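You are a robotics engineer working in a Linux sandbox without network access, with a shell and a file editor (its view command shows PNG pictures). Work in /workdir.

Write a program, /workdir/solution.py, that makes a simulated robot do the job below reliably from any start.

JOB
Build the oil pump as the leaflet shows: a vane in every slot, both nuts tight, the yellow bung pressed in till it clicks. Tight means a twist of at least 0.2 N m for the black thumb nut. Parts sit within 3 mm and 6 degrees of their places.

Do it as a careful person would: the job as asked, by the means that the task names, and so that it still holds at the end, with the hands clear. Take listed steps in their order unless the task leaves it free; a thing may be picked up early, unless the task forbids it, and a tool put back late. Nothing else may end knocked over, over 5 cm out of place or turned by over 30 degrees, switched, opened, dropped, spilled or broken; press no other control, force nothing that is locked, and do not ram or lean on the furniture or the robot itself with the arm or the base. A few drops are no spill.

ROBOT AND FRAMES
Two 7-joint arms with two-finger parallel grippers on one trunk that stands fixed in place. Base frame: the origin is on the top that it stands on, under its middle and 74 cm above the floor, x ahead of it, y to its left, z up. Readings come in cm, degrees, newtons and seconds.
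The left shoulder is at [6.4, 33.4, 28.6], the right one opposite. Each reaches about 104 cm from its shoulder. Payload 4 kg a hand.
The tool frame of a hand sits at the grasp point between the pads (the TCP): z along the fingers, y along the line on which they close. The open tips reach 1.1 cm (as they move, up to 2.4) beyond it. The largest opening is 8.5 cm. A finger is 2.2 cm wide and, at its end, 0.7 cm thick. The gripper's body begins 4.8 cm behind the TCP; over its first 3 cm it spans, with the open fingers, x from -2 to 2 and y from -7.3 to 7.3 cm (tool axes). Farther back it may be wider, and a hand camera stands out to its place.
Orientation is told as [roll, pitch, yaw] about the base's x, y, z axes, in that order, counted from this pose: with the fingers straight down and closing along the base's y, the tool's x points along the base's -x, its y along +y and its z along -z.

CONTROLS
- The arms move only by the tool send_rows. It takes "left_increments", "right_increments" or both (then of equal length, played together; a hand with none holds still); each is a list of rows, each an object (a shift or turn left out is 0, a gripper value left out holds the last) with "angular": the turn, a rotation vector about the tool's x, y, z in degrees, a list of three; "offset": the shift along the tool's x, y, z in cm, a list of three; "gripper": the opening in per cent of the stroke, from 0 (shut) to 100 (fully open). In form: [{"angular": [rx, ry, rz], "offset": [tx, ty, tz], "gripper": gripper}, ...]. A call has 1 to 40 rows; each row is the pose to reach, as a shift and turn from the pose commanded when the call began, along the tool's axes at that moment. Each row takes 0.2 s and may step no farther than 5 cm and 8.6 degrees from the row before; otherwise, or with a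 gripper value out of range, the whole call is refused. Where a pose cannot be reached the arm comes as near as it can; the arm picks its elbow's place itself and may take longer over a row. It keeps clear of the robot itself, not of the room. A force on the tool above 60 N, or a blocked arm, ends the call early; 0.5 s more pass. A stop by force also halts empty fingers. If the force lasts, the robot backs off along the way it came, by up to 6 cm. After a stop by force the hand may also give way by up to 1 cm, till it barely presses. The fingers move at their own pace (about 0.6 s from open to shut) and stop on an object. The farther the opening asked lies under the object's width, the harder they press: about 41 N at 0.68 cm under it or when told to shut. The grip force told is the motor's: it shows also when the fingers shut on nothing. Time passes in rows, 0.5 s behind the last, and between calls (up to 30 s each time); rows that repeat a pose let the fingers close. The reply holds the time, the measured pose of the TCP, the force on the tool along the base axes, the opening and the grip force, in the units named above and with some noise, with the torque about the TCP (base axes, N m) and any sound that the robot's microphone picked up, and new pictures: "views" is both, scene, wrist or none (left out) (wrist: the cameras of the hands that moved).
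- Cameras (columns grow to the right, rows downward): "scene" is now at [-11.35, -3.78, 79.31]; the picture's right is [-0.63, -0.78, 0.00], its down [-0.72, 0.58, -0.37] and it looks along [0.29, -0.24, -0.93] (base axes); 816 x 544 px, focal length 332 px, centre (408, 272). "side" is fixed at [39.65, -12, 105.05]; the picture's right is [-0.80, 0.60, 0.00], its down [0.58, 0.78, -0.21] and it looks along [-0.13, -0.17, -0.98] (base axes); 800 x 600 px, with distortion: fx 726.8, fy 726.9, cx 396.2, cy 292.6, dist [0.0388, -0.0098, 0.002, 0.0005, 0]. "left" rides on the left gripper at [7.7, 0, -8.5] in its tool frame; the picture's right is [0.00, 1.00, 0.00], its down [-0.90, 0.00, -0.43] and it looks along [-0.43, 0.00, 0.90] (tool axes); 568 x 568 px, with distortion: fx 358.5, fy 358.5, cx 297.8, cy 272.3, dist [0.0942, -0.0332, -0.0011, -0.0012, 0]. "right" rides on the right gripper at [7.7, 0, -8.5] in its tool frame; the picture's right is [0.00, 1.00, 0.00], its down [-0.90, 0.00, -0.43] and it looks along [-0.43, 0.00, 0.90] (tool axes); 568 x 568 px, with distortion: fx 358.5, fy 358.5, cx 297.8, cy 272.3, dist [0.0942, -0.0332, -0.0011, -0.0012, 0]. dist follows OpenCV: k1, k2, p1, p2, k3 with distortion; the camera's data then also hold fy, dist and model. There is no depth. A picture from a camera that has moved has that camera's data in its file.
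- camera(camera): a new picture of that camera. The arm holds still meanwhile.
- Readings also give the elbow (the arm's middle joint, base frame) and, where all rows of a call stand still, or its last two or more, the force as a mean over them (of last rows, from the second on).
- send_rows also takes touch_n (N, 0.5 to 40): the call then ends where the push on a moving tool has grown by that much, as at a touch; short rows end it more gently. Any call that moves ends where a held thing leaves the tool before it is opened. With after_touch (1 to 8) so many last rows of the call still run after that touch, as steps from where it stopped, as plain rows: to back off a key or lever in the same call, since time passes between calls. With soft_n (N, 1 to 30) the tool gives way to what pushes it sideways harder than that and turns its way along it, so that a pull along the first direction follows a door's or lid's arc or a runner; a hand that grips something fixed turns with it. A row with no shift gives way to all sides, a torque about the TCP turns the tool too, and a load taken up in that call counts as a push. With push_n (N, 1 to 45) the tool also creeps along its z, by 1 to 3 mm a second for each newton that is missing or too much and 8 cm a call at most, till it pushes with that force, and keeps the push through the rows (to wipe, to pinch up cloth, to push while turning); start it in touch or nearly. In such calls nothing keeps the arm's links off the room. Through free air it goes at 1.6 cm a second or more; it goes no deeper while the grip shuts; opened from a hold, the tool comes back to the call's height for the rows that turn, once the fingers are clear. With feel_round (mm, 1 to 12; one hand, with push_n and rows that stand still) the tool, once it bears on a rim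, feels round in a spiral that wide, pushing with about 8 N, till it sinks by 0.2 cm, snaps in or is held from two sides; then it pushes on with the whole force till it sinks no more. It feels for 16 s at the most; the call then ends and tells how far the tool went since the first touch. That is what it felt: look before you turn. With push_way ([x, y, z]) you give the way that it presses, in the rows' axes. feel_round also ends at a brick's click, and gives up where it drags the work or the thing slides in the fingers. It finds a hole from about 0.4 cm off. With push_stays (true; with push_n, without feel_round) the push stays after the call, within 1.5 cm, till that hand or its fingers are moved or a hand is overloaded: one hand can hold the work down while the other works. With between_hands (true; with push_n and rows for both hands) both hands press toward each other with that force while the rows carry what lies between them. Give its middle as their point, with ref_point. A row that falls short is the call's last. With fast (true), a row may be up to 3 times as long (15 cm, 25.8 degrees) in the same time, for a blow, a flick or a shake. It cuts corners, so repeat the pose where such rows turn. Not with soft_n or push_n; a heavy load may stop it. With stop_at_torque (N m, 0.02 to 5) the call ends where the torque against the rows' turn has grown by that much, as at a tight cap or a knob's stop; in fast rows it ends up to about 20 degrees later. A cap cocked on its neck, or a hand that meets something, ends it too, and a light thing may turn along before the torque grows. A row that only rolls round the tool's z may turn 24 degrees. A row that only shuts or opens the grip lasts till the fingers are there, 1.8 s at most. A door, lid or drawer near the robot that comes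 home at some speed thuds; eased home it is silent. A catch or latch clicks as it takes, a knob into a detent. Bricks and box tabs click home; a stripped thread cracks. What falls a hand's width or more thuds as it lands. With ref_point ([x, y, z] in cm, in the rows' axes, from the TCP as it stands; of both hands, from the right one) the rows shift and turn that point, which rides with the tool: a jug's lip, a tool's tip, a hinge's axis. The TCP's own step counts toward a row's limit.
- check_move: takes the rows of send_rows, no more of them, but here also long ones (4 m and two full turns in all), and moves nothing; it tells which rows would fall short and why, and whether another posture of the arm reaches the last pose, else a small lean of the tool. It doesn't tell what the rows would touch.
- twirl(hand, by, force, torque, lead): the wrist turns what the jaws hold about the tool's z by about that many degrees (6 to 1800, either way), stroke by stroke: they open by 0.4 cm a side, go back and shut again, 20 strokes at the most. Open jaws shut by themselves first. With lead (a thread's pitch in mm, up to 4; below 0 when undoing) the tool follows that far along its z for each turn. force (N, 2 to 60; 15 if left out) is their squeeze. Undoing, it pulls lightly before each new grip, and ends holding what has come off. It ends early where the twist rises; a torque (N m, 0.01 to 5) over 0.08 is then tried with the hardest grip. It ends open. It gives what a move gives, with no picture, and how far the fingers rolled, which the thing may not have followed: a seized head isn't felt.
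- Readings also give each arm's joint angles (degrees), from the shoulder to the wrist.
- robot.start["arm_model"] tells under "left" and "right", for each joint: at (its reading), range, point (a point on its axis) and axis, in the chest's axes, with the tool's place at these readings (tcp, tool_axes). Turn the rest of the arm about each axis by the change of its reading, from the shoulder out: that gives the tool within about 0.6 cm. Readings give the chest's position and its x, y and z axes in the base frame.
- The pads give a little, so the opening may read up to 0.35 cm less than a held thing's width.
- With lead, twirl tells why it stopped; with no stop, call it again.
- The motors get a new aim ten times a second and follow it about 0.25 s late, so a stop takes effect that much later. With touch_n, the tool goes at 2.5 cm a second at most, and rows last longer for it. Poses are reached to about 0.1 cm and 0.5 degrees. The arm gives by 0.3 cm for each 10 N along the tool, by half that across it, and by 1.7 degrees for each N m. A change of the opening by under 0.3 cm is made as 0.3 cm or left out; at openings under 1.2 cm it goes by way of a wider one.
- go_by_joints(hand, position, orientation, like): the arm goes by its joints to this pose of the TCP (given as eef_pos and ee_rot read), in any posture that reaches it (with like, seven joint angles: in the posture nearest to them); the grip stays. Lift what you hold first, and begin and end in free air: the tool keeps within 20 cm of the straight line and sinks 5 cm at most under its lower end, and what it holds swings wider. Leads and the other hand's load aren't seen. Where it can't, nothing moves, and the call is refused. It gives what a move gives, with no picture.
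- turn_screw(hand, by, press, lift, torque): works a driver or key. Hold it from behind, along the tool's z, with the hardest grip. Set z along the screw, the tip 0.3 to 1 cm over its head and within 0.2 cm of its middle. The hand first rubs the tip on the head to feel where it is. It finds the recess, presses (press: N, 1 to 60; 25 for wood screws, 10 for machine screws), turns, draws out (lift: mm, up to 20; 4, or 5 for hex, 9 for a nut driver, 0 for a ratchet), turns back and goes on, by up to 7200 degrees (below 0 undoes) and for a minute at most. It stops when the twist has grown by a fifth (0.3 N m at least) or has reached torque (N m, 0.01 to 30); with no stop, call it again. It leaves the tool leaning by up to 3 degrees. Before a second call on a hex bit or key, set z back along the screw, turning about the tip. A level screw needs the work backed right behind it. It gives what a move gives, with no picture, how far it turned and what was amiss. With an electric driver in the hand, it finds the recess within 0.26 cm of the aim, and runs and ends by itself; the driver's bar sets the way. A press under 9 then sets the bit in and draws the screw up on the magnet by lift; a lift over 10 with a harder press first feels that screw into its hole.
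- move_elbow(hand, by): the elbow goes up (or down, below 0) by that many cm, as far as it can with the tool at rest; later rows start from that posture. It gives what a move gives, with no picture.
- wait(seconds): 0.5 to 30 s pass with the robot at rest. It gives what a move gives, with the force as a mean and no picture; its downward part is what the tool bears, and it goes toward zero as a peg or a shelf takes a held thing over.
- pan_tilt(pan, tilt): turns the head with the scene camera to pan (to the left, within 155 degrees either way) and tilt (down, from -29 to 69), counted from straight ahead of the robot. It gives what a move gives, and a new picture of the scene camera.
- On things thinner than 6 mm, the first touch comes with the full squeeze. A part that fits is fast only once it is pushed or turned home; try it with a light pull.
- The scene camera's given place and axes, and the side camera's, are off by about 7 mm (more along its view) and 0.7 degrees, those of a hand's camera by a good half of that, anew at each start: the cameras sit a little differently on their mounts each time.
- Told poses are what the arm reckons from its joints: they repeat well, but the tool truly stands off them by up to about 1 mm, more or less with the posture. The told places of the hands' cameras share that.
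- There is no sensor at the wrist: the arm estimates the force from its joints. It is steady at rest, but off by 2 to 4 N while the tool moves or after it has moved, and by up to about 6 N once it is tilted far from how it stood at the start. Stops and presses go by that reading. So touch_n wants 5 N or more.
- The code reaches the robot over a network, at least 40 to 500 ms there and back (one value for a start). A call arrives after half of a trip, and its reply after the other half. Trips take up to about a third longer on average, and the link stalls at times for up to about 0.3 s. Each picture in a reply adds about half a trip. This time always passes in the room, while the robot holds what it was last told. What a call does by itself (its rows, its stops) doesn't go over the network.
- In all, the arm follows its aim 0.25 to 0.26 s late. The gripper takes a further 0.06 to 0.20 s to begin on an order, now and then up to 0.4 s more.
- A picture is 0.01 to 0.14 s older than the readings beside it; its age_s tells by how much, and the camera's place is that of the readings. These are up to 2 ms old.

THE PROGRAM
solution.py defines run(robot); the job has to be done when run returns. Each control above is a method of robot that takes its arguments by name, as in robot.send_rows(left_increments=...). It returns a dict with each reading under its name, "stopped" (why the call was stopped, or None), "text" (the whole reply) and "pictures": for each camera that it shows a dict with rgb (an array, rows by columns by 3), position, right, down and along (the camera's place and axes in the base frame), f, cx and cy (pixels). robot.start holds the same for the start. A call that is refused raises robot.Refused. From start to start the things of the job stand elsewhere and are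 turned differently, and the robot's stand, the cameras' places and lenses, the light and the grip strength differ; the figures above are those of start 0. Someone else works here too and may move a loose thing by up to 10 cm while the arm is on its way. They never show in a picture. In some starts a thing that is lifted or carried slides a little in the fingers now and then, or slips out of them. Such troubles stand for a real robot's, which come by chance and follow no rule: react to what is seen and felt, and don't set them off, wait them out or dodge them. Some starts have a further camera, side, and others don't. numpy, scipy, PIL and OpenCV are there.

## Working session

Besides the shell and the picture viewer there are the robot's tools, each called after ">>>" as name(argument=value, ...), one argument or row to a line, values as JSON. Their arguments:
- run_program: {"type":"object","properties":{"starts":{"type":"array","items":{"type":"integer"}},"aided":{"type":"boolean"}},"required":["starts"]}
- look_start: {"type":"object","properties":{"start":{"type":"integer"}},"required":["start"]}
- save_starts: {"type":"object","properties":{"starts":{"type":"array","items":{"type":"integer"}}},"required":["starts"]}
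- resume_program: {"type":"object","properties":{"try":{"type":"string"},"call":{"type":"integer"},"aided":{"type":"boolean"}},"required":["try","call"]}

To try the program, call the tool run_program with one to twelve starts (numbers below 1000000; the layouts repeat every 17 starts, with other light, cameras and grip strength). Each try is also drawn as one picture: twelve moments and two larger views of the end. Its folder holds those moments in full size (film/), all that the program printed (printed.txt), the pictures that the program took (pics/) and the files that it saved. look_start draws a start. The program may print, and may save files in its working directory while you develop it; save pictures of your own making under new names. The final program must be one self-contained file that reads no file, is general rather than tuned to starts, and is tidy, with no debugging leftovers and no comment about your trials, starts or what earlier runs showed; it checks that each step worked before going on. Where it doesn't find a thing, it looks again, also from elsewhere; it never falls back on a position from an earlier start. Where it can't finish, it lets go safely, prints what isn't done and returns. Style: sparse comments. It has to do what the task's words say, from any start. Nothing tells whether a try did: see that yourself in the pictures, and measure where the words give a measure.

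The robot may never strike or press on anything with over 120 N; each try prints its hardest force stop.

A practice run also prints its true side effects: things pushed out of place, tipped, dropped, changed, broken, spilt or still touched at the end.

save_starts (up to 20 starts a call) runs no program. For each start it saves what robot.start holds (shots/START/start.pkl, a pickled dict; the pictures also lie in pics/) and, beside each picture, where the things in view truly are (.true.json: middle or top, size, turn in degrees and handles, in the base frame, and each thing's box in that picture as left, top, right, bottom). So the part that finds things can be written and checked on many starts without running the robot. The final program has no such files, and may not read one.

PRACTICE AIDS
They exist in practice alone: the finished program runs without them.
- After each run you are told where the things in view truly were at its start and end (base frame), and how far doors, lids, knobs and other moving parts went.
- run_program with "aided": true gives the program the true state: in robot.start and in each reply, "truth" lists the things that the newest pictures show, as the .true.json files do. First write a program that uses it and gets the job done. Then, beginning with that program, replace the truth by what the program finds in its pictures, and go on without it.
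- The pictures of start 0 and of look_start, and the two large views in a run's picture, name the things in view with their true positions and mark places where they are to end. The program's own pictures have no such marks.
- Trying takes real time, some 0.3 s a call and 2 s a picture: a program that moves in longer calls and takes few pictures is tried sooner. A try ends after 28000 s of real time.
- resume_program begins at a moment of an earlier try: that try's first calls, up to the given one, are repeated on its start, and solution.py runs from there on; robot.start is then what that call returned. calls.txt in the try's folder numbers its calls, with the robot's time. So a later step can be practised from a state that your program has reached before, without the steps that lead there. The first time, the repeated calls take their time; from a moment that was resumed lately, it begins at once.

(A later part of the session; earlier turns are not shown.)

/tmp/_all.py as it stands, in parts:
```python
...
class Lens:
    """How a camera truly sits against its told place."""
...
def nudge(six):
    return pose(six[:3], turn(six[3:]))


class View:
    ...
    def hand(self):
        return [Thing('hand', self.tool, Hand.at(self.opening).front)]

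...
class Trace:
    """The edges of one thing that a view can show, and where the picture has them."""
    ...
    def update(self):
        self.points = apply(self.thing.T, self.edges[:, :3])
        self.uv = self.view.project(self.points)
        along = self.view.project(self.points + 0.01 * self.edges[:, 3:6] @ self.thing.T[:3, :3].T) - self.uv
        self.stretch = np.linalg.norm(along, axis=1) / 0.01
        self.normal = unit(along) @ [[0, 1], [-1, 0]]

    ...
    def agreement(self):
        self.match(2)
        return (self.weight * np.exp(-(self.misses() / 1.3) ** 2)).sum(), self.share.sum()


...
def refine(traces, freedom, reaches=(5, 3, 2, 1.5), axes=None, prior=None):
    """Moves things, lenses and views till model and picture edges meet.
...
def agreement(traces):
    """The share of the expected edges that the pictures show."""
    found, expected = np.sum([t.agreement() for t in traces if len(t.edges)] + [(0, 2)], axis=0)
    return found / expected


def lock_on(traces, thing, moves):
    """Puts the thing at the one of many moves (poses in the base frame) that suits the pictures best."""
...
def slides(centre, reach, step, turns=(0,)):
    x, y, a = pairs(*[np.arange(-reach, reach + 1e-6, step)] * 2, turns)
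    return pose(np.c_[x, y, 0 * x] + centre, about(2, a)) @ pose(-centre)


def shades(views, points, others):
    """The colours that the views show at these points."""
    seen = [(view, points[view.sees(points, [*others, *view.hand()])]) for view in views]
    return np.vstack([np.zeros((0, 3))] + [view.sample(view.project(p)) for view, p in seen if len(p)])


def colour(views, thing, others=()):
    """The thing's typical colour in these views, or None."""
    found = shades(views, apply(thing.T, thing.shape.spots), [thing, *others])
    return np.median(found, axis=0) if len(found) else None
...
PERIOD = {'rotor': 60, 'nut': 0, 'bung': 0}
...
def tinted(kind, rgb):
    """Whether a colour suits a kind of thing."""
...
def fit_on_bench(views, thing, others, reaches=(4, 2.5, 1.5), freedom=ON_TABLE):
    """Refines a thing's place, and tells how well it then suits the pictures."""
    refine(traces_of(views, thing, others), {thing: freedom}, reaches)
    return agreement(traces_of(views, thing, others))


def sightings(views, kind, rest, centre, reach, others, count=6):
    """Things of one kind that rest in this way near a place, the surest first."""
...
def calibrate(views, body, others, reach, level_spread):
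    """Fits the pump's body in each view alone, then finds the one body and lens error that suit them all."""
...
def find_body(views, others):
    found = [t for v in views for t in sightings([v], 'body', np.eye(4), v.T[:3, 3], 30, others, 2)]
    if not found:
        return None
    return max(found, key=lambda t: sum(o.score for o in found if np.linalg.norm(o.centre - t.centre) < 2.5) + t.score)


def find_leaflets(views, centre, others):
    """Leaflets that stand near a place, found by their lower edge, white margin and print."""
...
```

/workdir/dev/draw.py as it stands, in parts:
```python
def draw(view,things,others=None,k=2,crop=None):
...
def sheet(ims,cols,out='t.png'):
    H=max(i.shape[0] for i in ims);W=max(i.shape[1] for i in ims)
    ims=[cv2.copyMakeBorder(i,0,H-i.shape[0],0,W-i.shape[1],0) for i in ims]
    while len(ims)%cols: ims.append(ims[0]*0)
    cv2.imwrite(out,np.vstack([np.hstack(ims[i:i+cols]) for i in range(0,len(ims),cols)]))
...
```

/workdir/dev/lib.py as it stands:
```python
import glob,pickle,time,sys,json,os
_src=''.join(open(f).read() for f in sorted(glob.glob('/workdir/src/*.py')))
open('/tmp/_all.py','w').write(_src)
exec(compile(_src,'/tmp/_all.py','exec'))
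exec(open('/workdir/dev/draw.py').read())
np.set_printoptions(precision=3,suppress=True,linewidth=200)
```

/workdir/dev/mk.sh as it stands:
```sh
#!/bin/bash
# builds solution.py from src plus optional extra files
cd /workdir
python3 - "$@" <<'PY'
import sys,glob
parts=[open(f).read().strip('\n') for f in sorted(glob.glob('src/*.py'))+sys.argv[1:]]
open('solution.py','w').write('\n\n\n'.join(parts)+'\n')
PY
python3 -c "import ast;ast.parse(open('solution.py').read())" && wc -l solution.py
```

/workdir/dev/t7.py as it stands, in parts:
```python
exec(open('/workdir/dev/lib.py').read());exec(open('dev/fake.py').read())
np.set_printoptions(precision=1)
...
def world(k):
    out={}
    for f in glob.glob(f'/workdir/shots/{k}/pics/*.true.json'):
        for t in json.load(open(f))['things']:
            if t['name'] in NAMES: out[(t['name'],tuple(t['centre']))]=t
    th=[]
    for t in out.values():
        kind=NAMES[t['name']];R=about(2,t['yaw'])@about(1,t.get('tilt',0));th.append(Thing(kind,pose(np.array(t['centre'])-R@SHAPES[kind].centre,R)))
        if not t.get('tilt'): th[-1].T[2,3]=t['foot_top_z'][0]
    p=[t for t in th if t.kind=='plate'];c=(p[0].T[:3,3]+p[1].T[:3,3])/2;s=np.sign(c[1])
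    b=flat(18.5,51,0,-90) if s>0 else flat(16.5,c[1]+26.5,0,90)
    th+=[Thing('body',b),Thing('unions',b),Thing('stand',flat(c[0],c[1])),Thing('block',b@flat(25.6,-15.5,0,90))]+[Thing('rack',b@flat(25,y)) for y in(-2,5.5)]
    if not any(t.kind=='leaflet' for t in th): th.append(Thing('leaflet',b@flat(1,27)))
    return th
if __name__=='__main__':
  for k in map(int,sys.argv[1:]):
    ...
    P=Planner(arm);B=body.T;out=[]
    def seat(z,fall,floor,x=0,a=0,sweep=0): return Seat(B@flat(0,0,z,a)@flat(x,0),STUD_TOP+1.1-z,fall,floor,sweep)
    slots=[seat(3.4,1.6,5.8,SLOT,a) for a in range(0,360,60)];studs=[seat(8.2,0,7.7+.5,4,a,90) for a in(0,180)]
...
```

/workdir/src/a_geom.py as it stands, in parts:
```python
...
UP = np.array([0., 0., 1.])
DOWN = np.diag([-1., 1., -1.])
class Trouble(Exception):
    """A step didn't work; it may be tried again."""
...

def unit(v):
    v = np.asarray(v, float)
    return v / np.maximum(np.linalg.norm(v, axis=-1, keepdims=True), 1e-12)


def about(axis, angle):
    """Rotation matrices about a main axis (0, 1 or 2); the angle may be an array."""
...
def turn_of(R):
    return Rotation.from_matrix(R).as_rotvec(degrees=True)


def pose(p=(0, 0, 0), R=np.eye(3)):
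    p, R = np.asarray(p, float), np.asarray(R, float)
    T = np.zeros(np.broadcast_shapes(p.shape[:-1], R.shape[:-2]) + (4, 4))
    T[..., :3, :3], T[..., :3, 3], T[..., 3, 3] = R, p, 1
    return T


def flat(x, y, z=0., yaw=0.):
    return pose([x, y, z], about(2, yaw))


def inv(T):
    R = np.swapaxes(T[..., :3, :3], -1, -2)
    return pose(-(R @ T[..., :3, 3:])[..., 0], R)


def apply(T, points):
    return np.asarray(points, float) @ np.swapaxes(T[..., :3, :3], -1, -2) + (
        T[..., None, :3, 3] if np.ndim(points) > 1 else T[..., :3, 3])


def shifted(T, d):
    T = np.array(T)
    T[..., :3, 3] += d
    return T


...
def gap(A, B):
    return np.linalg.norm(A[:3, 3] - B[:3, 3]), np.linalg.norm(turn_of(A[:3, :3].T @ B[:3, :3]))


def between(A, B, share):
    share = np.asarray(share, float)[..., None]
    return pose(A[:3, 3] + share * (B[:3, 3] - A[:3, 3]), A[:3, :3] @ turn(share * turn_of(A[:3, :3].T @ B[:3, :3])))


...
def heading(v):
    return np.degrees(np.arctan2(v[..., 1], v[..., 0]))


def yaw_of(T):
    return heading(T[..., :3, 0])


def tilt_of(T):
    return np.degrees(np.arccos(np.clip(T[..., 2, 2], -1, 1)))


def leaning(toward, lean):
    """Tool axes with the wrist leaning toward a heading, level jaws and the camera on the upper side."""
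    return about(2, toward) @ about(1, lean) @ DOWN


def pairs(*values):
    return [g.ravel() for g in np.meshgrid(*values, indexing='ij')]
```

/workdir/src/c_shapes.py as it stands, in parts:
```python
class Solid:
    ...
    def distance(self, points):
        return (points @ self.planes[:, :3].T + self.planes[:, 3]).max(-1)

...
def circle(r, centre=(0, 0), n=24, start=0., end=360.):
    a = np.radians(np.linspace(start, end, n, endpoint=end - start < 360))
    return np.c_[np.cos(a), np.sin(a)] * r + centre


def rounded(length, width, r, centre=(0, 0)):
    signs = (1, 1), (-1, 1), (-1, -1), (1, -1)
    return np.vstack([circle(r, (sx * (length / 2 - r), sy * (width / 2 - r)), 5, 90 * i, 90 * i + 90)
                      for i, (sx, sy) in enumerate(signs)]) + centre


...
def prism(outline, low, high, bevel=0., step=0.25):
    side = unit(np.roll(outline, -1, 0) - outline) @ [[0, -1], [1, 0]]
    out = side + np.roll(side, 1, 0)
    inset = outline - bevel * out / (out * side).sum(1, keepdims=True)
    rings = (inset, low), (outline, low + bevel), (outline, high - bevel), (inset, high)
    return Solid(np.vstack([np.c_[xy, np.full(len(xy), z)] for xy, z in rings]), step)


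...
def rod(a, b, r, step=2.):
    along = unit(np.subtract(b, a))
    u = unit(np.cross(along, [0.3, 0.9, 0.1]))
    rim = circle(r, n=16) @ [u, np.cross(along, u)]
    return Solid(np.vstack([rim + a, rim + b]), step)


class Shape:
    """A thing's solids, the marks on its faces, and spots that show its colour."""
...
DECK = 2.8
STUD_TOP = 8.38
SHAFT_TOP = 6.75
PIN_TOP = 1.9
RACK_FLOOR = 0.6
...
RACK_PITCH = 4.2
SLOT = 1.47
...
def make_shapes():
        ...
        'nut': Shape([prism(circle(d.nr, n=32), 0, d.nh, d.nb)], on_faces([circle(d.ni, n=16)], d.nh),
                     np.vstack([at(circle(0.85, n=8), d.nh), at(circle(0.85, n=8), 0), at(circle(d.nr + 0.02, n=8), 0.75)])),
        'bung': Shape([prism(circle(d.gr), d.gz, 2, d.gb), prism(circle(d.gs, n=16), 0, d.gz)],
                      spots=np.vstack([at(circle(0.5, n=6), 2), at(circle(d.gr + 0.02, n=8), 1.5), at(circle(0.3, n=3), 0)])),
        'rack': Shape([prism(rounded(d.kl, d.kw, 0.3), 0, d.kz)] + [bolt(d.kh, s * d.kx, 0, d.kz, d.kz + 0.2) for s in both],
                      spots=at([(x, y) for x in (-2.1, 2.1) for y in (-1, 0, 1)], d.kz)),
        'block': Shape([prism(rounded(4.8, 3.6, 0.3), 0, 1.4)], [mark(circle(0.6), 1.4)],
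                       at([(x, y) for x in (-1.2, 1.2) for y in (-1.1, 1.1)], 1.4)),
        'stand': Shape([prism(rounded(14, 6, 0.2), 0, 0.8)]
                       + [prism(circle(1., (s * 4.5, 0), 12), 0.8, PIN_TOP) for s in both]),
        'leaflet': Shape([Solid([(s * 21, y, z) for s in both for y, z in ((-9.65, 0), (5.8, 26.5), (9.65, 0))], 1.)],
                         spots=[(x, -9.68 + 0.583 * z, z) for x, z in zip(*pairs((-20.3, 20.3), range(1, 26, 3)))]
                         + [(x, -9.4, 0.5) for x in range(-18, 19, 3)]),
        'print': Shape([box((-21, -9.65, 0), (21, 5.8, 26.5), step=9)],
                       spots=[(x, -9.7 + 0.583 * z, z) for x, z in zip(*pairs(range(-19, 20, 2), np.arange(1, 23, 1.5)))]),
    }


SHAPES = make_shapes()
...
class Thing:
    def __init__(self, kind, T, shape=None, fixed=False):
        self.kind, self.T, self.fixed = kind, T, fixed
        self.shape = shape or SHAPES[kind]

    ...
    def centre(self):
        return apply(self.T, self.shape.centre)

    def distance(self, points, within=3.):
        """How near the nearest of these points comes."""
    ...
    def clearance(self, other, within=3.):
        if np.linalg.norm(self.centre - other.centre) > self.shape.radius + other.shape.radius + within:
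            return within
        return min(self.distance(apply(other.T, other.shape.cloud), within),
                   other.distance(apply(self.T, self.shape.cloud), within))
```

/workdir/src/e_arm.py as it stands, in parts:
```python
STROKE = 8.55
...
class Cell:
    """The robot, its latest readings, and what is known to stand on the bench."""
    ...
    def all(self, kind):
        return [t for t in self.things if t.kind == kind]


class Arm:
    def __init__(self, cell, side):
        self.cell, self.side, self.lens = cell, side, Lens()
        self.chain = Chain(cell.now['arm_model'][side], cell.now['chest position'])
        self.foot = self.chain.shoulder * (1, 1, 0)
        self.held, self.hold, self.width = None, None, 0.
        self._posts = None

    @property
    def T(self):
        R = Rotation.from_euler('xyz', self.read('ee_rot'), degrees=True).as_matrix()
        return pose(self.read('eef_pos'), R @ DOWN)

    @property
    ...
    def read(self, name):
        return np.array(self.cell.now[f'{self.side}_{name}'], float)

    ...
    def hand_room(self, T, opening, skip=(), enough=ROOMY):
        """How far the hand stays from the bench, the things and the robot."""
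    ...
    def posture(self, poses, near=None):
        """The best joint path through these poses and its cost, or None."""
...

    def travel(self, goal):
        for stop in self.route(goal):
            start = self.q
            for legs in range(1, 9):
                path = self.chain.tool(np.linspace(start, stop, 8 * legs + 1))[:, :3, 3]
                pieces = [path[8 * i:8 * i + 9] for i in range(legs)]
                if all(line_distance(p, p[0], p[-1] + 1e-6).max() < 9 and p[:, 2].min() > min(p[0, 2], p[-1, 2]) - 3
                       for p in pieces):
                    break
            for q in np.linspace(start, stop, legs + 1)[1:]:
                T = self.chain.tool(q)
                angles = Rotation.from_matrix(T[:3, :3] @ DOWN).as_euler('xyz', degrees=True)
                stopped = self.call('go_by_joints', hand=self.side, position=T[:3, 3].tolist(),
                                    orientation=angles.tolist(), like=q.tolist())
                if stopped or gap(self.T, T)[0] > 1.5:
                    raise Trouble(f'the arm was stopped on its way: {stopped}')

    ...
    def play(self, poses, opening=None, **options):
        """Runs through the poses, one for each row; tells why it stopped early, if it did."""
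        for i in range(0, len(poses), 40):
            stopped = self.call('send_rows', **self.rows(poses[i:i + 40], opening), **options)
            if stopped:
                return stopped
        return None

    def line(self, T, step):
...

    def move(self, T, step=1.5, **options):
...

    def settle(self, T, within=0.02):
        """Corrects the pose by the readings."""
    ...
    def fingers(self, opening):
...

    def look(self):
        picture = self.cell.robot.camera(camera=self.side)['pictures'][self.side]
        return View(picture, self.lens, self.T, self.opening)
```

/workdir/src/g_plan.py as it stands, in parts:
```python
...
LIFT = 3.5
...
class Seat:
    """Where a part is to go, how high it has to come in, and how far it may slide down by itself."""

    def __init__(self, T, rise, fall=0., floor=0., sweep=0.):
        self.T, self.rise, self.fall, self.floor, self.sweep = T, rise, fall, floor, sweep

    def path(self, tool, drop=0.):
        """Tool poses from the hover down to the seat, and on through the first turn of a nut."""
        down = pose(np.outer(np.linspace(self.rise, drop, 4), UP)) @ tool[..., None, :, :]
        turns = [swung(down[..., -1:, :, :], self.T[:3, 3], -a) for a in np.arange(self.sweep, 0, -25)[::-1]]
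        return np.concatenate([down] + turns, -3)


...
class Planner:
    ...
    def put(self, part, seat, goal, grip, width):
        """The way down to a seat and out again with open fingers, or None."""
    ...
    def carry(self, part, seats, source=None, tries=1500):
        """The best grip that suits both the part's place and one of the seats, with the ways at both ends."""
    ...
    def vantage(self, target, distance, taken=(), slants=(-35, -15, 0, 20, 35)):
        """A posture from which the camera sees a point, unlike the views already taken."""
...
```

```bash
cd /workdir && python3 - <<'EOF'
s=open('src/c_shapes.py').read()
s=s.replace("""        'stand': Shape([prism(rounded(14, 6, 0.2), 0, 0.8)]
                       + [prism(circle(1., (s * 4.5, 0), 12), 0.8, PIN_TOP) for s in both]),""","""        'stand': Shape([prism(rounded(6, 9, 0.2), 0, 0.8), prism(circle(1., n=12), 0.8, PIN_TOP)]),""")
s=s.replace("        self.kind, self.T, self.fixed = kind, T, fixed","        self.kind, self.T, self.score = kind, T, 0.").replace("shape=None, fixed=False)","shape=None)")
open('src/c_shapes.py','w').write(s)
s=open('dev/t7.py').read()
s=s.replace("Thing('stand',flat(c[0],c[1])),","*[Thing('stand',flat(*t.T[:2,3],0,90)) for t in p],")
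open('dev/t7.py','w').write(s)
s=open('src/e_arm.py').read()
s=s.replace('''        self._posts = None

    @property
    def T(self):
        R = Rotation.from_euler('xyz', self.read('ee_rot'), degrees=True).as_matrix()
        return pose(self.read('eef_pos'), R @ DOWN)
''','''        self.bias = np.eye(4)
        self._posts = None

    @property
    def T(self):
        """The tool's pose, with what the last picture showed of the arm's own error."""
        R = Rotation.from_euler('xyz', self.read('ee_rot'), degrees=True).as_matrix()
        return self.bias @ pose(self.read('eef_pos'), R @ DOWN)
''')
s=s.replace('''    def travel(self, goal):
        for stop''','''    def travel(self, goal):
        self.bias = np.eye(4)
        for stop''')
s=s.replace('''        return View(picture, self.lens, self.T, self.opening)
''','''        view = View(picture, self.lens, self.T, self.opening)
        view.told = self.bias @ view.told
        return view

    def register(self, view, things, others):
        """Corrects the arm's pose by where a view shows things whose places are known."""
        before = view.T
        view.told = before @ inv(nudge(view.lens.error))
        copy = Thing('mark', things[0].T)
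        refine([Trace(view, t, others) for t in things], {view: (0.08, 0.08, 0.08, 0.12, 0.12, 0.12)}, (4, 2.5, 1.5))
        change = view.T @ inv(before)
        self.bias, view.tool = change @ self.bias, change @ view.tool
        if self.held:
            self.held.T = self.T @ self.hold
''').replace('''        view.told = before @ inv(nudge(view.lens.error))
        copy = Thing('mark', things[0].T)
''','')
open('src/e_arm.py','w').write(s)
s=open('src/g_plan.py').read()
s=s.replace('''    """Where a part is to go, how high it has to come in, and how far it may slide down by itself."""

    def __init__(self, T, rise, fall=0., floor=0., sweep=0.):
        self.T, self.rise, self.fall, self.floor, self.sweep = T, rise, fall, floor, sweep
''','''    """Where a part is to go. Above that, it hovers at rise, first meets something at entry, and may slide
    down by itself from fall; the pads stay above floor."""

    def __init__(self, T, rise, entry=0., fall=0., floor=0., sweep=0.):
        self.T, self.rise, self.entry, self.fall, self.floor, self.sweep = T, rise, entry, fall, floor, sweep
''')
open('src/g_plan.py','w').write(s)
s=open('dev/t7.py').read()
s=s.replace("STUD_TOP+1.1-z,fall,floor,sweep","STUD_TOP+1.1-z,0,fall,floor,sweep")
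open('dev/t7.py','w').write(s)
EOF
cat > src/h_bench.py <<'EOF'
TALLEST = 27.
STOCK = {'ring': 1, 'cover': 1, 'rotor': 1, 'plate': 2, 'rack': 2, 'nut': 2, 'bung': 1}
ON_END = about(1, 90)
ON_SIDE = about(0, 90)
FALLEN = {
    'plate': [np.eye(3)],
    'ring': [ON_SIDE],
    'cover': [about(0, 180), ON_SIDE],
    'rotor': [ON_END, ON_END @ about(2, 30)],
    'vane': [ON_END @ about(2, 90), ON_END],
    'nut': [ON_END],
    'bung': [ON_END, about(0, 180)],
}


def resting(kind, R, level):
    """The pose of a part that lies on the bench with its middle over the origin."""
    shape = SHAPES[kind]
    x, y, _ = R @ shape.centre
    return pose([-x, -y, level - (shape.corners @ R.T)[:, 2].min()], R)


class Bench:
    """Finds the things on the bench and keeps track of them."""

    def __init__(self, robot):
        self.cell = cell = Cell(robot)
        rods = [rod(a.foot, a.foot + 32 * UP, 4.9) for a in cell.arms]
        rods += [rod((0, 0, 0), (0, 0, 10), 5.), rod((7, 0, 9), (-10, 0, 9), 3.), rod((0, 0, 9), (-13, 0, 75), 2.2)]
        self.posts = Thing('posts', np.eye(4), Shape(rods))
        self.arm = self.planner = self.body = self.wood = None
        self.overview, self.fitted = [], []

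    def others(self, *but):
        return [self.posts] + [t for t in self.cell.things if t not in but]

    def loose(self, kind):
        return [t for t in self.cell.all(kind) if t not in self.fitted]

    def sweep(self):
        """Pictures from high above, all round the arm's foot."""
        arm, views = self.arm, []
        arm.fingers(STROKE)
        for bearing in sorted(range(-110, 111, 44), reverse=bool(heading(arm.T[:3, 3] - arm.foot) > 0)):
            for reach, back in ((29, 0), (26, 0), (29, 8), (26, 15), (26, 25)):
                toward = bearing - back * np.sign(bearing)
                T = pose(arm.foot + about(2, toward) @ (reach, 0, TALLEST + 5), leaning(toward + 180, 17))
                found = arm.posture([T], arm.q)
                if found and arm.hand_room(T, STROKE) > 2:
                    arm.travel(found[0][0])
                    views.append(arm.look())
                    break
        self.overview = views
        return views

    def park(self, arm):
        arm.travel(arm.posture([pose(arm.foot + (32, 0, TALLEST + 13), leaning(180, 0))], arm.q)[0][0])

    def find_pump(self):
        """Looks round with the arm on whose side the hands stand, then with the other."""
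        cell = self.cell
        arms = cell.arms if sum(a.T[1, 3] for a in cell.arms) > 0 else cell.arms[::-1]
        for arm in arms:
            if arm.T[2, 3] < TALLEST + 7:
                arm.move(shifted(arm.T, (TALLEST + 7 - arm.T[2, 3]) * UP), 3)
        for arm, other in (arms, arms[::-1], arms):
            cell.level = TALLEST
            self.arm, self.planner = arm, Planner(arm)
            self.park(other)
            views = self.sweep()
            body = find_body(views, [self.posts])
            if body and calibrate(views, body, [self.posts], 1.6, 0.05) > 0.45:
                self.body, cell.level = body, 0.
                cell.things = [body] + find_leaflets(views, arm.foot, [self.posts, body])
                return
        raise Trouble("the pump's body is nowhere to be seen")

    def study_pump(self):
        """Close views of the body give its place, the bench's height and how the camera sits."""
        body, views = self.body, []
        for _ in range(7):
            self.arm.travel(self.planner.vantage(body.centre, 19, views))
            views.append(self.arm.look())
            if len(views) >= 4 and calibrate(views, body, self.others(), 0.8, 0.3) > 0.55:
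                break
        else:
            raise Trouble("the pump's body can't be measured")
        self.cell.level = body.T[2, 3]
        for turned in (0, 180):
            unions = Thing('unions', body.T @ flat(0, 0, 0, turned))
            if tinted('unions', colour(views, unions, self.others())):
                self.cell.things.append(unions)
        self.wood = np.median(shades(self.overview, apply(body.T, np.c_[circle(11), np.zeros(24)]), self.others()), axis=0)

    def rests(self, kind):
        upright = pose([0, 0, self.cell.level + PIN_TOP * (kind == 'plate')])
        return [upright] + [resting(kind, R, self.cell.level) for R in FALLEN.get(kind, ())]

    def seek(self, views, kind, count, centre, reach, least=0.42):
        """Adds the best things of a kind that the views show; they are sought upright first."""
        found = []
        for rest in self.rests(kind):
            if sum(t.score > 0.6 for t in found) < count:
                found += sightings(views, kind, rest, centre, reach, self.others())
        added = []
        for thing in sorted(found, key=lambda t: -t.score):
            if len(added) < count and thing.score > least and all(thing.clearance(t) > -0.3 for t in self.cell.things):
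                self.cell.things.append(thing)
                added.append(thing)
        return added

    def take_stock(self):
        cell, views = self.cell, self.overview
        for kind, count in STOCK.items():
            self.seek(views, kind, count, self.body.centre, 46)
        self.seek(views, 'block', 1, self.body.centre, 46, 0.6)
        for plate in cell.all('plate'):
            if plate.T[2, 3] > 1:
                cell.things.append(Thing('stand', shifted(plate.T, -PIN_TOP * UP)))
        for rack in cell.all('rack'):
            cell.things += [Thing('vane', rack.T @ flat(k * RACK_PITCH, 0, RACK_FLOOR, 90)) for k in (-1, 0, 1)]

    def close_views(self, target, distance, count):
        views = []
        self.arm.fingers(STROKE)
        for _ in range(count):
            self.arm.travel(self.planner.vantage(target, distance, views))
            views.append(self.arm.look())
        return views

    def search(self, kind, near=None):
        """Looks for a part that isn't where it was: round its last place, then over the whole bench."""
        if near is not None:
            place = np.array([*near[:2], self.cell.level])
            found = self.seek(self.close_views(place, 28, 2), kind, 1, place, 17, 0.5)
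            if found:
                return found[0]
        found = self.seek(self.sweep(), kind, 1, self.body.centre, 50)
        if not found:
            raise Trouble(f'no {kind} is to be seen')
        return found[0]

    def confirm(self, part, view):
        """Measures a loose part from close by; false if it isn't there."""
        before, others = part.T, self.others()
        spin = 0.01 if PERIOD.get(part.kind) == 0 and tilt_of(before) < 30 else 10
        holders = [t for t in self.cell.all('rack') if part.kind == 'vane' and t.clearance(part) < 0]
        for rack in holders:
            was = rack.T
            lock_on([Trace(view, rack, others)], rack, slides(rack.centre, 0.5, 0.07, (-1, 0, 1)))
            fit_on_bench([view], rack, others, freedom=(1, 1, 0.1, 0.05, 0.05, 3))
            for vane in self.loose('vane'):
                if np.linalg.norm(vane.centre - rack.centre) < RACK_PITCH + 1:
                    vane.T = rack.T @ inv(was) @ vane.T
        if holders:
            score = fit_on_bench([view], part, others, (2.5, 1.5), (0.08, 0.08, 0.02, 0.3, 0.3, 2))
        else:
            lock_on([Trace(view, part, others)], part, slides(part.centre, 0.6, 0.07, (-3, 0, 3) if spin > 1 else (0,)))
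            score = fit_on_bench([view], part, others, freedom=(1, 1, 0.08, 0.2, 0.2, spin))
        part.score = score
        if score > 0.38 and tinted(part.kind, colour([view], part, others)):
            return True
        part.T = before
        return False

    def free_spots(self, part):
        """Bare places on the bench where the arm moves freely, those near the part first."""
        bearing, reach = pairs(np.arange(-120, 121, 6), np.arange(21, 42, 3))
        places = self.arm.foot + reach[:, None] * (about(2, bearing) @ (1, 0, 0)) + self.cell.level * UP
        radius, spots = part.shape.radius + 2, []
        disc = np.vstack([circle(r, n=14) for r in np.linspace(0.8, radius, 5)])
        for place in sorted(places, key=lambda p: np.linalg.norm(p - part.centre) + abs(np.linalg.norm(p - self.arm.foot) - 31)):
            points = place + np.c_[disc, np.full(len(disc), 0.05)]
            if any(np.linalg.norm(place - s) < 7 for s in spots) or min(t.distance(points) for t in self.others(part)) < 1.5:
                continue
            ratio = shades(self.overview, points, self.others()) / self.wood
            if len(ratio) >= len(disc) and np.mean((np.ptp(ratio, axis=1) < 0.16 * ratio.mean(1)) & (ratio.min(1) > 0.6)) > 0.97:
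                spots.append(place)
                if len(spots) == 4:
                    break
        return spots
EOF
cat > src/i_job.py <<'EOF'
TOUCH = 8.
PLATE, ROTOR, COVER, BOSS = 0.6, 2.4, 1.3, 1.7


class Job(Bench):
    def seat(self, z, top, fall, floor, across=0., spin=0., sweep=0., on=None):
        """A seat at a height over the body's foot, where things stand up to the height top."""
        base = self.body.T if on is None else shifted(on.T, (self.body.T[2, 3] - on.T[2, 3]) * UP)
        T = base @ flat(0, 0, z, spin) @ flat(across, 0)
        return Seat(T, STUD_TOP + 1.2 - z, top - z, fall, floor + self.cell.level, sweep)

    def plan(self, part, seats):
        """A carry to one of the seats or, where no grip suits both ends, to a place on the way."""
        way = self.planner.carry(part, seats)
        if way:
            return way
        kind, level = part.kind, self.cell.level
        upright = pose([0, 0, level])
        same = pose(R=about(2, -heading(part.T[:3, np.argmin(abs(part.T[2, :3]))]))) @ pose(R=part.T[:3, :3])
        for spot in self.free_spots(part):
            for rest in [upright] + [resting(kind, same[:3, :3], level)] * int(tilt_of(part.T) > 30):
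                period = (PERIOD.get(kind, 180) or 1) if rest is upright else 360
                stops = [Seat(flat(*spot[:2], 0, yaw) @ rest, LIFT, 0, 0.25, level) for yaw in range(0, period, 30)]
                while stops and (way := self.planner.carry(part, stops, tries=400)):
                    if self.planner.carry(part, seats, way.put.part, 400):
                        return way
                    stops.remove(way.put.seat)
        raise Trouble(f'no way to grip the {kind}')

    def fetch(self, part, seats):
        """Takes the part; gives the way to its seat."""
        arm = self.arm
        for _ in range(4):
            way = self.plan(part, seats)
            wide = max([w for w in (6.5, 5., 3.5) if arm.hand_room(way.hover, w) > 0.8] + [way.opening])
            if arm.opening > wide + 0.5 and arm.hand_room(way.hover, arm.opening) < 1.2 or arm.opening < wide - 0.5:
                arm.fingers(wide)
            arm.travel(way.q)
            before = part.T
            if not self.confirm(part, arm.look()):
                self.cell.things.remove(part)
                raise Missing(part)
            change = part.T @ inv(before)
            if gap(part.T, before)[0] < 0.5 and gap(part.T, before)[1] < 4:
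                break
        tool, path = change @ way.tool, change @ way.path
        arm.move(path[0], opening=way.opening)
        arm.fingers(way.opening)
        stopped = arm.play(np.vstack([arm.line(path[2], 0.45), between(path[2], tool, np.arange(1, 5) / 4)]), touch_n=TOUCH)
        if stopped:
            arm.move(path[0])
            self.planner.shunned.append(way.tool)
            raise Trouble(f'the fingers met something beside the {part.kind}')
        arm.settle(tool, 0.03)
        arm.fingers(0)
        if not -0.5 < arm.opening - way.width < 0.25 or arm.opening < 0.12:
            arm.fingers(way.opening)
            arm.move(path[0])
            raise Trouble(f'the fingers missed the {part.kind}')
        arm.held, arm.width, arm.hold = part, way.width, self.squared(inv(arm.T) @ change @ way.part, way.grip)
        arm.play(np.vstack([arm.line(path[2], 0.35), path[1::-1]]))
        return way

    @staticmethod
    def squared(hold, grip):
        """The pads centre a part and turn it flat against themselves."""
        ideal = inv(grip)
        angle = turn_of(hold[:3, :3] @ ideal[:3, :3].T)[1]
        return pose(hold[:3, 3] * (1, 0, 1), about(1, angle) @ ideal[:3, :3])

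    def measure_hold(self, view):
        """Measures how the part lies between the pads."""
        arm, part, others = self.arm, self.arm.held, self.others()
        axes = view.tool[:3, :3]
        roll = 0.4 if part.kind in ('plate', 'ring', 'cover', 'vane') else 2
        freedom = {part: (0.25, 0.05, 0.25, roll, 3, roll)}
        refine([Trace(view, part, others)], freedom, (4, 2.5, 1.5), axes)
        part.score = agreement([Trace(view, part, others)])
        arm.hold = inv(view.tool) @ part.T

    def lower(self, goal, way):
        """Slides the held part down onto its seat; tells how far above the planned depth it stopped."""
        arm, seat = self.arm, way.seat
        tool = goal @ inv(arm.hold)
        arm.settle(shifted(tool, (seat.entry + 0.25) * UP))
        heights = [*np.arange(seat.entry + 0.15, seat.entry - 0.6, -0.1), *np.arange(seat.entry - 0.7, way.drop, -0.2)]
        heights = [h for h in heights if h > way.drop + 0.02] + [way.drop]
        arm.play(pose(np.outer(heights, UP)) @ tool, touch_n=TOUCH)
        return arm.T[2, 3] - tool[2, 3] - way.drop

    def release(self, way):
        arm = self.arm
        part, arm.held = arm.held, None
        arm.fingers(arm.width + 0.7)
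        up = way.hover[2, 3] - arm.T[2, 3]
        arm.play([shifted(arm.T, h * UP) for h in (0.3, 0.7, *np.linspace(1.3, max(up, 1.5), int(up) + 1))])
        return part

    def bring(self, way):
        """Carries the held part over its seat and lowers it."""
        arm, seat = self.arm, way.seat
        arm.travel(way.q)
        if not seat.entry:
            self.measure_hold(arm.look())
            self.lower(way.part, way)
            return
        for _ in range(4):
            arm.move(shifted(way.part @ inv(arm.hold), (seat.entry + 0.7) * UP), 1.)
            view = arm.look()
            arm.register(view, [self.body] + self.fitted, self.others())
            self.measure_hold(view)
            if self.lower(way.part, way) < 0.3:
                return
        raise Trouble(f"the {arm.held.kind} doesn't slide into place")

    def fit(self, kind, seats):
        """Brings a part of this kind to one of the seats; gives the way, with the part still in the hand."""
        near = None
        for _ in range(8):
            try:
                part = (self.loose(kind) or [None])[0] or self.search(kind, near)
                way = self.fetch(part, seats).put
                self.bring(way)
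                if way.seat in seats:
                    return way
                self.release(way).T = way.part
            except Missing as missing:
                near = missing.args[0].centre
        raise Trouble(f'the {kind} could not be fitted')

    def stack(self, kind, seats):
        way = self.fit(kind, seats)
        part = self.release(way)
        part.T = way.part
        seats.remove(way.seat)
        self.fitted.append(part)
        self.inspect(part)
        return part

    def inspect(self, part):
        self.arm.fingers(max(self.arm.opening, 5))
        view = self.arm.look()
        self.arm.register(view, [self.body], self.others())
        part.score = fit_on_bench([view], part, self.others(), freedom=(0.1, 0.1, 0.1, 0.2, 0.2, 2))

    def build(self):
        self.find_pump()
        self.take_stock()
        self.study_pump()
        z = DECK
        self.stack('plate', [self.seat(z, STUD_TOP, 1.6, z)])
        z += PLATE
        rotor = self.stack('rotor', [self.seat(z, SHAFT_TOP, 1.2, z)])
        self.stack('ring', [self.seat(z, STUD_TOP, 1.6, z)])
        slots = [self.seat(z, z + ROTOR, 1.6, z + ROTOR, SLOT, a, on=rotor) for a in range(0, 360, 60)]
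        while slots:
            self.stack('vane', slots)
        z += ROTOR
        self.stack('plate', [self.seat(z, STUD_TOP, 1., z)])
        z += PLATE
        self.stack('cover', [self.seat(z, STUD_TOP, 0.8, z)])


def run(robot):
    Job(robot).build()
EOF
python3 - <<'EOF'
s=open('/workdir/src/a_geom.py').read()
s=s.replace('''def unit(v):''','''class Missing(Trouble):
    """A part isn't where it was last seen."""


def unit(v):''',1)
open('/workdir/src/a_geom.py','w').write(s)
EOF
cat > dev/tail.py <<'EOF'
# ---- development hooks ----
import pickle, time, traceback, os
np.set_printoptions(precision=2, suppress=True, linewidth=220)
_LOG = open('log.txt', 'w')
_S = {'n': 0, 'calls': 0, 'job': None}


def log(*a):
    j = _S['job']
    print(f"[{_S['calls']} {j.cell.now['time']:.0f}]" if j else '', *a, file=_LOG, flush=True)


def six(A, B):
    return np.concatenate([A[:3, 3] - B[:3, 3], turn_of(A[:3, :3] @ B[:3, :3].T)])


def hook(cls, name, after=None, before=None):
    if not hasattr(cls, name):
        return
    f = getattr(cls, name)

    def g(self, *a, **k):
        pre = before(self, *a, **k) if before else None
        try:
            r = f(self, *a, **k)
        except Trouble as e:
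            if not getattr(e, 'logged', 0):
                log('!!', name, type(e).__name__, e); e.logged = 1
            raise
        if after:
            after(self, r, pre, *a, **k)
        return r
    setattr(cls, name, g)


def _called(self, r, pre, control, **k):
    now = self.cell.now
    snd = [l for l in now['text'].split('\n') if 'sound' in l.lower() or 'heard' in l.lower()]
    if r or snd:
        log('   call', control, 'stopped:', r, snd, 'F', self.read('wrist_force'), 'M', self.read('wrist_torque'))


def _count(self, *a, **k):
    _S['calls'] += 1


def _looked(self, v, pre):
    _S['n'] += 1
    _S['view'] = v
    v.n = _S['n']


def snap(tag, v=None):
    v, j = v or _S['view'], _S['job']
    pickle.dump(dict(rgb=v.rgb, told=v.told, jitter=v.jitter, lens=v.lens.error, focal=v.focal, middle=v.middle, dist=v.dist, tool=v.tool, opening=v.opening,
                     things=[(t.kind, t.T, t is j.arm.held) for t in j.cell.things]), open(f'v{v.n:03d}_{tag}.pkl', 'wb'))


hook(Arm, 'call', _called, _count)
hook(Arm, 'look', _looked, _count)
hook(Arm, 'travel')
hook(Arm, 'settle', lambda s, r, p, T, *a: log('   settle', _S['calls'] - p, six(s.T, T)), lambda *a: _S['calls'])
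hook(Arm, 'register', lambda s, r, p, v, *a: log('   register', six(s.T, p)), lambda s, *a: s.T)
hook(Bench, 'find_pump', lambda s, r, p: log('pump', s.body.T[:3, 3], s.arm.lens.error, [(t.T[:2, 3], round(t.score, 2)) for t in s.cell.all('leaflet')]))
hook(Bench, 'study_pump', lambda s, r, p: log('study', s.body.T[:3, 3], round(yaw_of(s.body.T), 2), s.arm.lens.error, len(s.cell.all('unions'))))
hook(Bench, 'seek', lambda s, r, p, v, kind, *a: log(' seek', kind, [(t.centre.round(1), round(tilt_of(t.T)), round(t.score, 2)) for t in r]))
hook(Bench, 'confirm', lambda s, r, p, part, v: (log('  confirm', v.n, part.kind, r, round(part.score, 2), six(part.T, p)), snap('confirm')), lambda s, part, v: part.T)
hook(Job, 'plan', lambda s, w, p, part, seats: log('plan', part.kind, 'final' if w.put.seat in seats else 'STOP', f'cost {w.cost:.1f} lean {np.degrees(np.arcsin(w.tool[2, 0])):.0f} drop {w.put.drop:.2f} open {w.opening:.2f} cpu {time.process_time() - p:.0f}'), lambda *a: time.process_time())
hook(Job, 'fetch', lambda s, w, p, part, *a: log('  held', part.kind, s.arm.opening, s.arm.read('finger_force'), six(s.arm.hold, inv(w.grip))))
hook(Job, 'measure_hold', lambda s, r, p, v: (log('  hold', v.n, round(s.arm.held.score, 2), six(s.arm.hold, p), 'y', s.arm.hold[1, 3].round(2)), snap('hold')), lambda s, v: s.arm.hold)
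hook(Job, 'lower', lambda s, r, p, *a: log('  lower', round(r, 2), s.arm.read('wrist_force')))
hook(Job, 'inspect', lambda s, r, p, part, *a: (log('  inspect', _S['view'].n, part.kind, r, round(part.score, 2), six(part.T, p)), snap('inspect')), lambda s, part, *a: part.T)
hook(Job, '__init__', lambda s, r, p, robot: _S.update(job=s))
_run = run


def run(robot):
    try:
        _run(robot)
    except Exception:
        log(traceback.format_exc())
        print('EXC', traceback.format_exc().splitlines()[-1])
    log('end cpu', round(time.process_time()))
EOF
cat > dev/show.py <<'EOF'
exec(open('/workdir/dev/lib.py').read())
def load(f):
    d=pickle.load(open(f,'rb'));v=View.__new__(View);v.lens=Lens();v.lens.error=d['lens']
    for k in('rgb','told','jitter','focal','middle','dist','tool','opening'):setattr(v,k,d[k])
    v.size=np.array(v.rgb.shape[1::-1]);v._layers=None
    th=[Thing(k,T) for k,T,h in d['things']];held=[t for t,x in zip(th,d['things']) if x[2]]
    return v,th,held[0] if held else None
if __name__=='__main__':
    run,k,r,cols=sys.argv[1],float(sys.argv[2]),int(sys.argv[3]),int(sys.argv[4]);ims=[]
    for n in sys.argv[5:]:
        plain=n.endswith('p');f=sorted(glob.glob(f'/workdir/runs/{run}/v{int(n.rstrip("p")):03d}_*.pkl'))[-1];v,th,held=load(f)
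        c=held.centre if held else apply(v.tool,[0,0,2])-2.5*UP
        im=draw(v,[] if plain else [t for t in th if t.kind not in('stand','leaflet','unions') and np.linalg.norm(t.centre-c)<12],th,k=k,crop=(c,r))
        cv2.putText(im,os.path.basename(f)[:-4],(3,16),0,.55,(0,0,255),2);ims.append(im)
    sheet(ims,cols,'/workdir/t.png')
EOF
dev/mk.sh dev/tail.py
```

```text
1763 solution.py
```

>>> run_program(
  starts=[3,14],
)

```text
start 3: the program ran to its end; ended at 194 s after 78 calls; force stops 0; side effects: pump rotor is still touched; picture: runs/007_start3/film.png
truly, at the start (base frame, cm): port plate middle [15.0, 77.5, 2.2], turned -90.0 degrees; port plate middle [24.0, 77.5, 2.2], turned -90.0 degrees; pump rotor middle [6.9, 44.1, 1.2], turned 118.0 degrees; cam ring middle [3.8, 69.3, 1.2], turned 104.0 degrees; pump vane middle [16.5, 30.2, 1.8], turned 0.0 degrees; pump vane middle [16.5, 26.0, 1.8], turned 0.0 degrees; pump vane middle [16.5, 21.8, 1.8], turned 0.0 degrees; pump vane middle [24.0, 30.2, 1.8], turned 0.0 degrees; pump vane middle [24.0, 26.0, 1.8], turned 0.0 degrees; pump vane middle [24.0, 21.8, 1.8], turned 0.0 degrees; pump cover middle [19.7, 13.3, 0.9], turned 77.0 degrees; black thumb nut middle [16.7, 63.5, 0.8], turned -114.0 degrees; black thumb nut middle [33.3, 29.9, 0.8], turned 135.0 degrees; priming bung middle [13.4, 27.1, 1.0], turned -116.0 degrees; pen pot middle [52.0, 13.0, 4.9], turned -90.0 degrees; pump leaflet middle [40.7, 60.6, 13.3], turned -96.0 degrees
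truly, at the end (base frame, cm): port plate middle [18.5, 51.0, 3.1], turned 90.0 degrees; port plate middle [24.0, 77.5, 2.2], turned -90.0 degrees; pump rotor middle [9.9, 51.3, 11.7], turned 103.0 degrees; cam ring middle [3.8, 69.3, 1.2], turned 104.0 degrees; pump vane middle [16.5, 30.2, 1.8], turned 0.0 degrees; pump vane middle [16.5, 26.0, 1.8], turned 0.0 degrees; pump vane middle [16.5, 21.8, 1.8], turned 0.0 degrees; pump vane middle [24.0, 30.2, 1.8], turned 0.0 degrees; pump vane middle [24.0, 26.0, 1.8], turned 0.0 degrees; pump vane middle [24.0, 21.8, 1.8], turned 0.0 degrees; pump cover middle [19.7, 13.3, 0.9], turned 77.0 degrees; black thumb nut middle [16.7, 63.5, 0.8], turned -114.0 degrees; black thumb nut middle [33.3, 29.9, 0.8], turned 135.0 degrees; priming bung middle [13.4, 27.1, 1.0], turned -116.0 degrees; pump leaflet middle [40.7, 60.6, 13.3], turned -96.0 degrees; box leaflet middle [44.9, -25.0, 13.3], turned -90.0 degrees
truly, parts that move: spares box left side turns from 90 (shut) to 0 (open) degrees: 0 at the start, 0 to 0 on the way, 0 at the end; spares box inner wall turns from 90 (shut) to 0 (open) degrees: 0 at the start, 0 to 0 on the way, 0 at the end
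EXC <run_path>.Trouble: the robot refused a move: it found no way there; nothing moved

start 14: the program ran to its end; ended at 142 s after 66 calls; force stops 0; side effects: pump rotor is still touched; picture: runs/007_start14/film.png
truly, at the start (base frame, cm): port plate middle [20.0, -62.5, 2.2], turned 90.0 degrees; port plate middle [11.0, -62.5, 2.2], turned 90.0 degrees; pump rotor middle [29.4, -56.0, 1.2], turned -79.0 degrees; cam ring middle [24.4, -37.5, 1.2], turned 127.0 degrees; pump vane middle [18.5, -15.2, 1.8], turned -180.0 degrees; pump vane middle [18.5, -11.0, 1.8], turned -180.0 degrees; pump vane middle [18.5, -6.8, 1.8], turned -180.0 degrees; pump vane middle [11.0, -15.2, 1.8], turned -180.0 degrees; pump vane middle [11.0, -11.0, 1.8], turned -180.0 degrees; pump vane middle [11.0, -6.8, 1.8], turned -180.0 degrees; pump cover middle [9.9, -45.6, 0.9], turned 136.0 degrees; black thumb nut middle [35.3, -40.5, 0.8], turned 76.0 degrees; black thumb nut middle [35.3, -26.8, 0.8], turned -150.0 degrees; priming bung middle [15.6, -22.4, 1.0], turned 67.0 degrees
truly, at the end (base frame, cm): port plate middle [20.0, -62.5, 2.2], turned 90.0 degrees; port plate middle [16.5, -36.0, 3.1], turned 90.0 degrees; pump rotor middle [33.0, -59.3, 11.7], turned -78.0 degrees; cam ring middle [24.4, -37.5, 1.2], turned 127.0 degrees; pump vane middle [18.5, -15.2, 1.8], turned -180.0 degrees; pump vane middle [18.5, -11.0, 1.8], turned -180.0 degrees; pump vane middle [18.5, -6.8, 1.8], turned -180.0 degrees; pump vane middle [11.0, -15.2, 1.8], turned -180.0 degrees; pump vane middle [11.0, -11.0, 1.8], turned -180.0 degrees; pump vane middle [11.0, -6.8, 1.8], turned -180.0 degrees; pump cover middle [9.9, -45.6, 0.9], turned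 136.0 degrees; black thumb nut middle [35.3, -40.5, 0.8], turned 76.0 degrees; black thumb nut middle [35.3, -26.8, 0.8], turned -150.0 degrees; priming bung middle [15.6, -22.4, 1.0], turned 67.0 degrees; spares box right side middle [30.9, 33.3, 0.2], turned to 0.0 degrees (shut 90.0, open 0.0); spares box right front ear middle [30.9, 23.2, 0.2], turned to -0.0 degrees (shut 90.0, open 0.0)
truly, parts that move: spares box right side turns from 90 (shut) to 0 (open) degrees: 0 at the start, 0 to 0 on the way, 0 at the end; spares box right front ear turns from 90 (shut) to 0 (open) degrees: -0 at the start, -0 to -0 on the way, -0 at the end; spares box inner wall turns from 90 (shut) to 0 (open) degrees: 0 at the start, 0 to 0 on the way, 0 at the end
EXC <run_path>.Trouble: the robot refused a move: it found no way there; nothing moved
```

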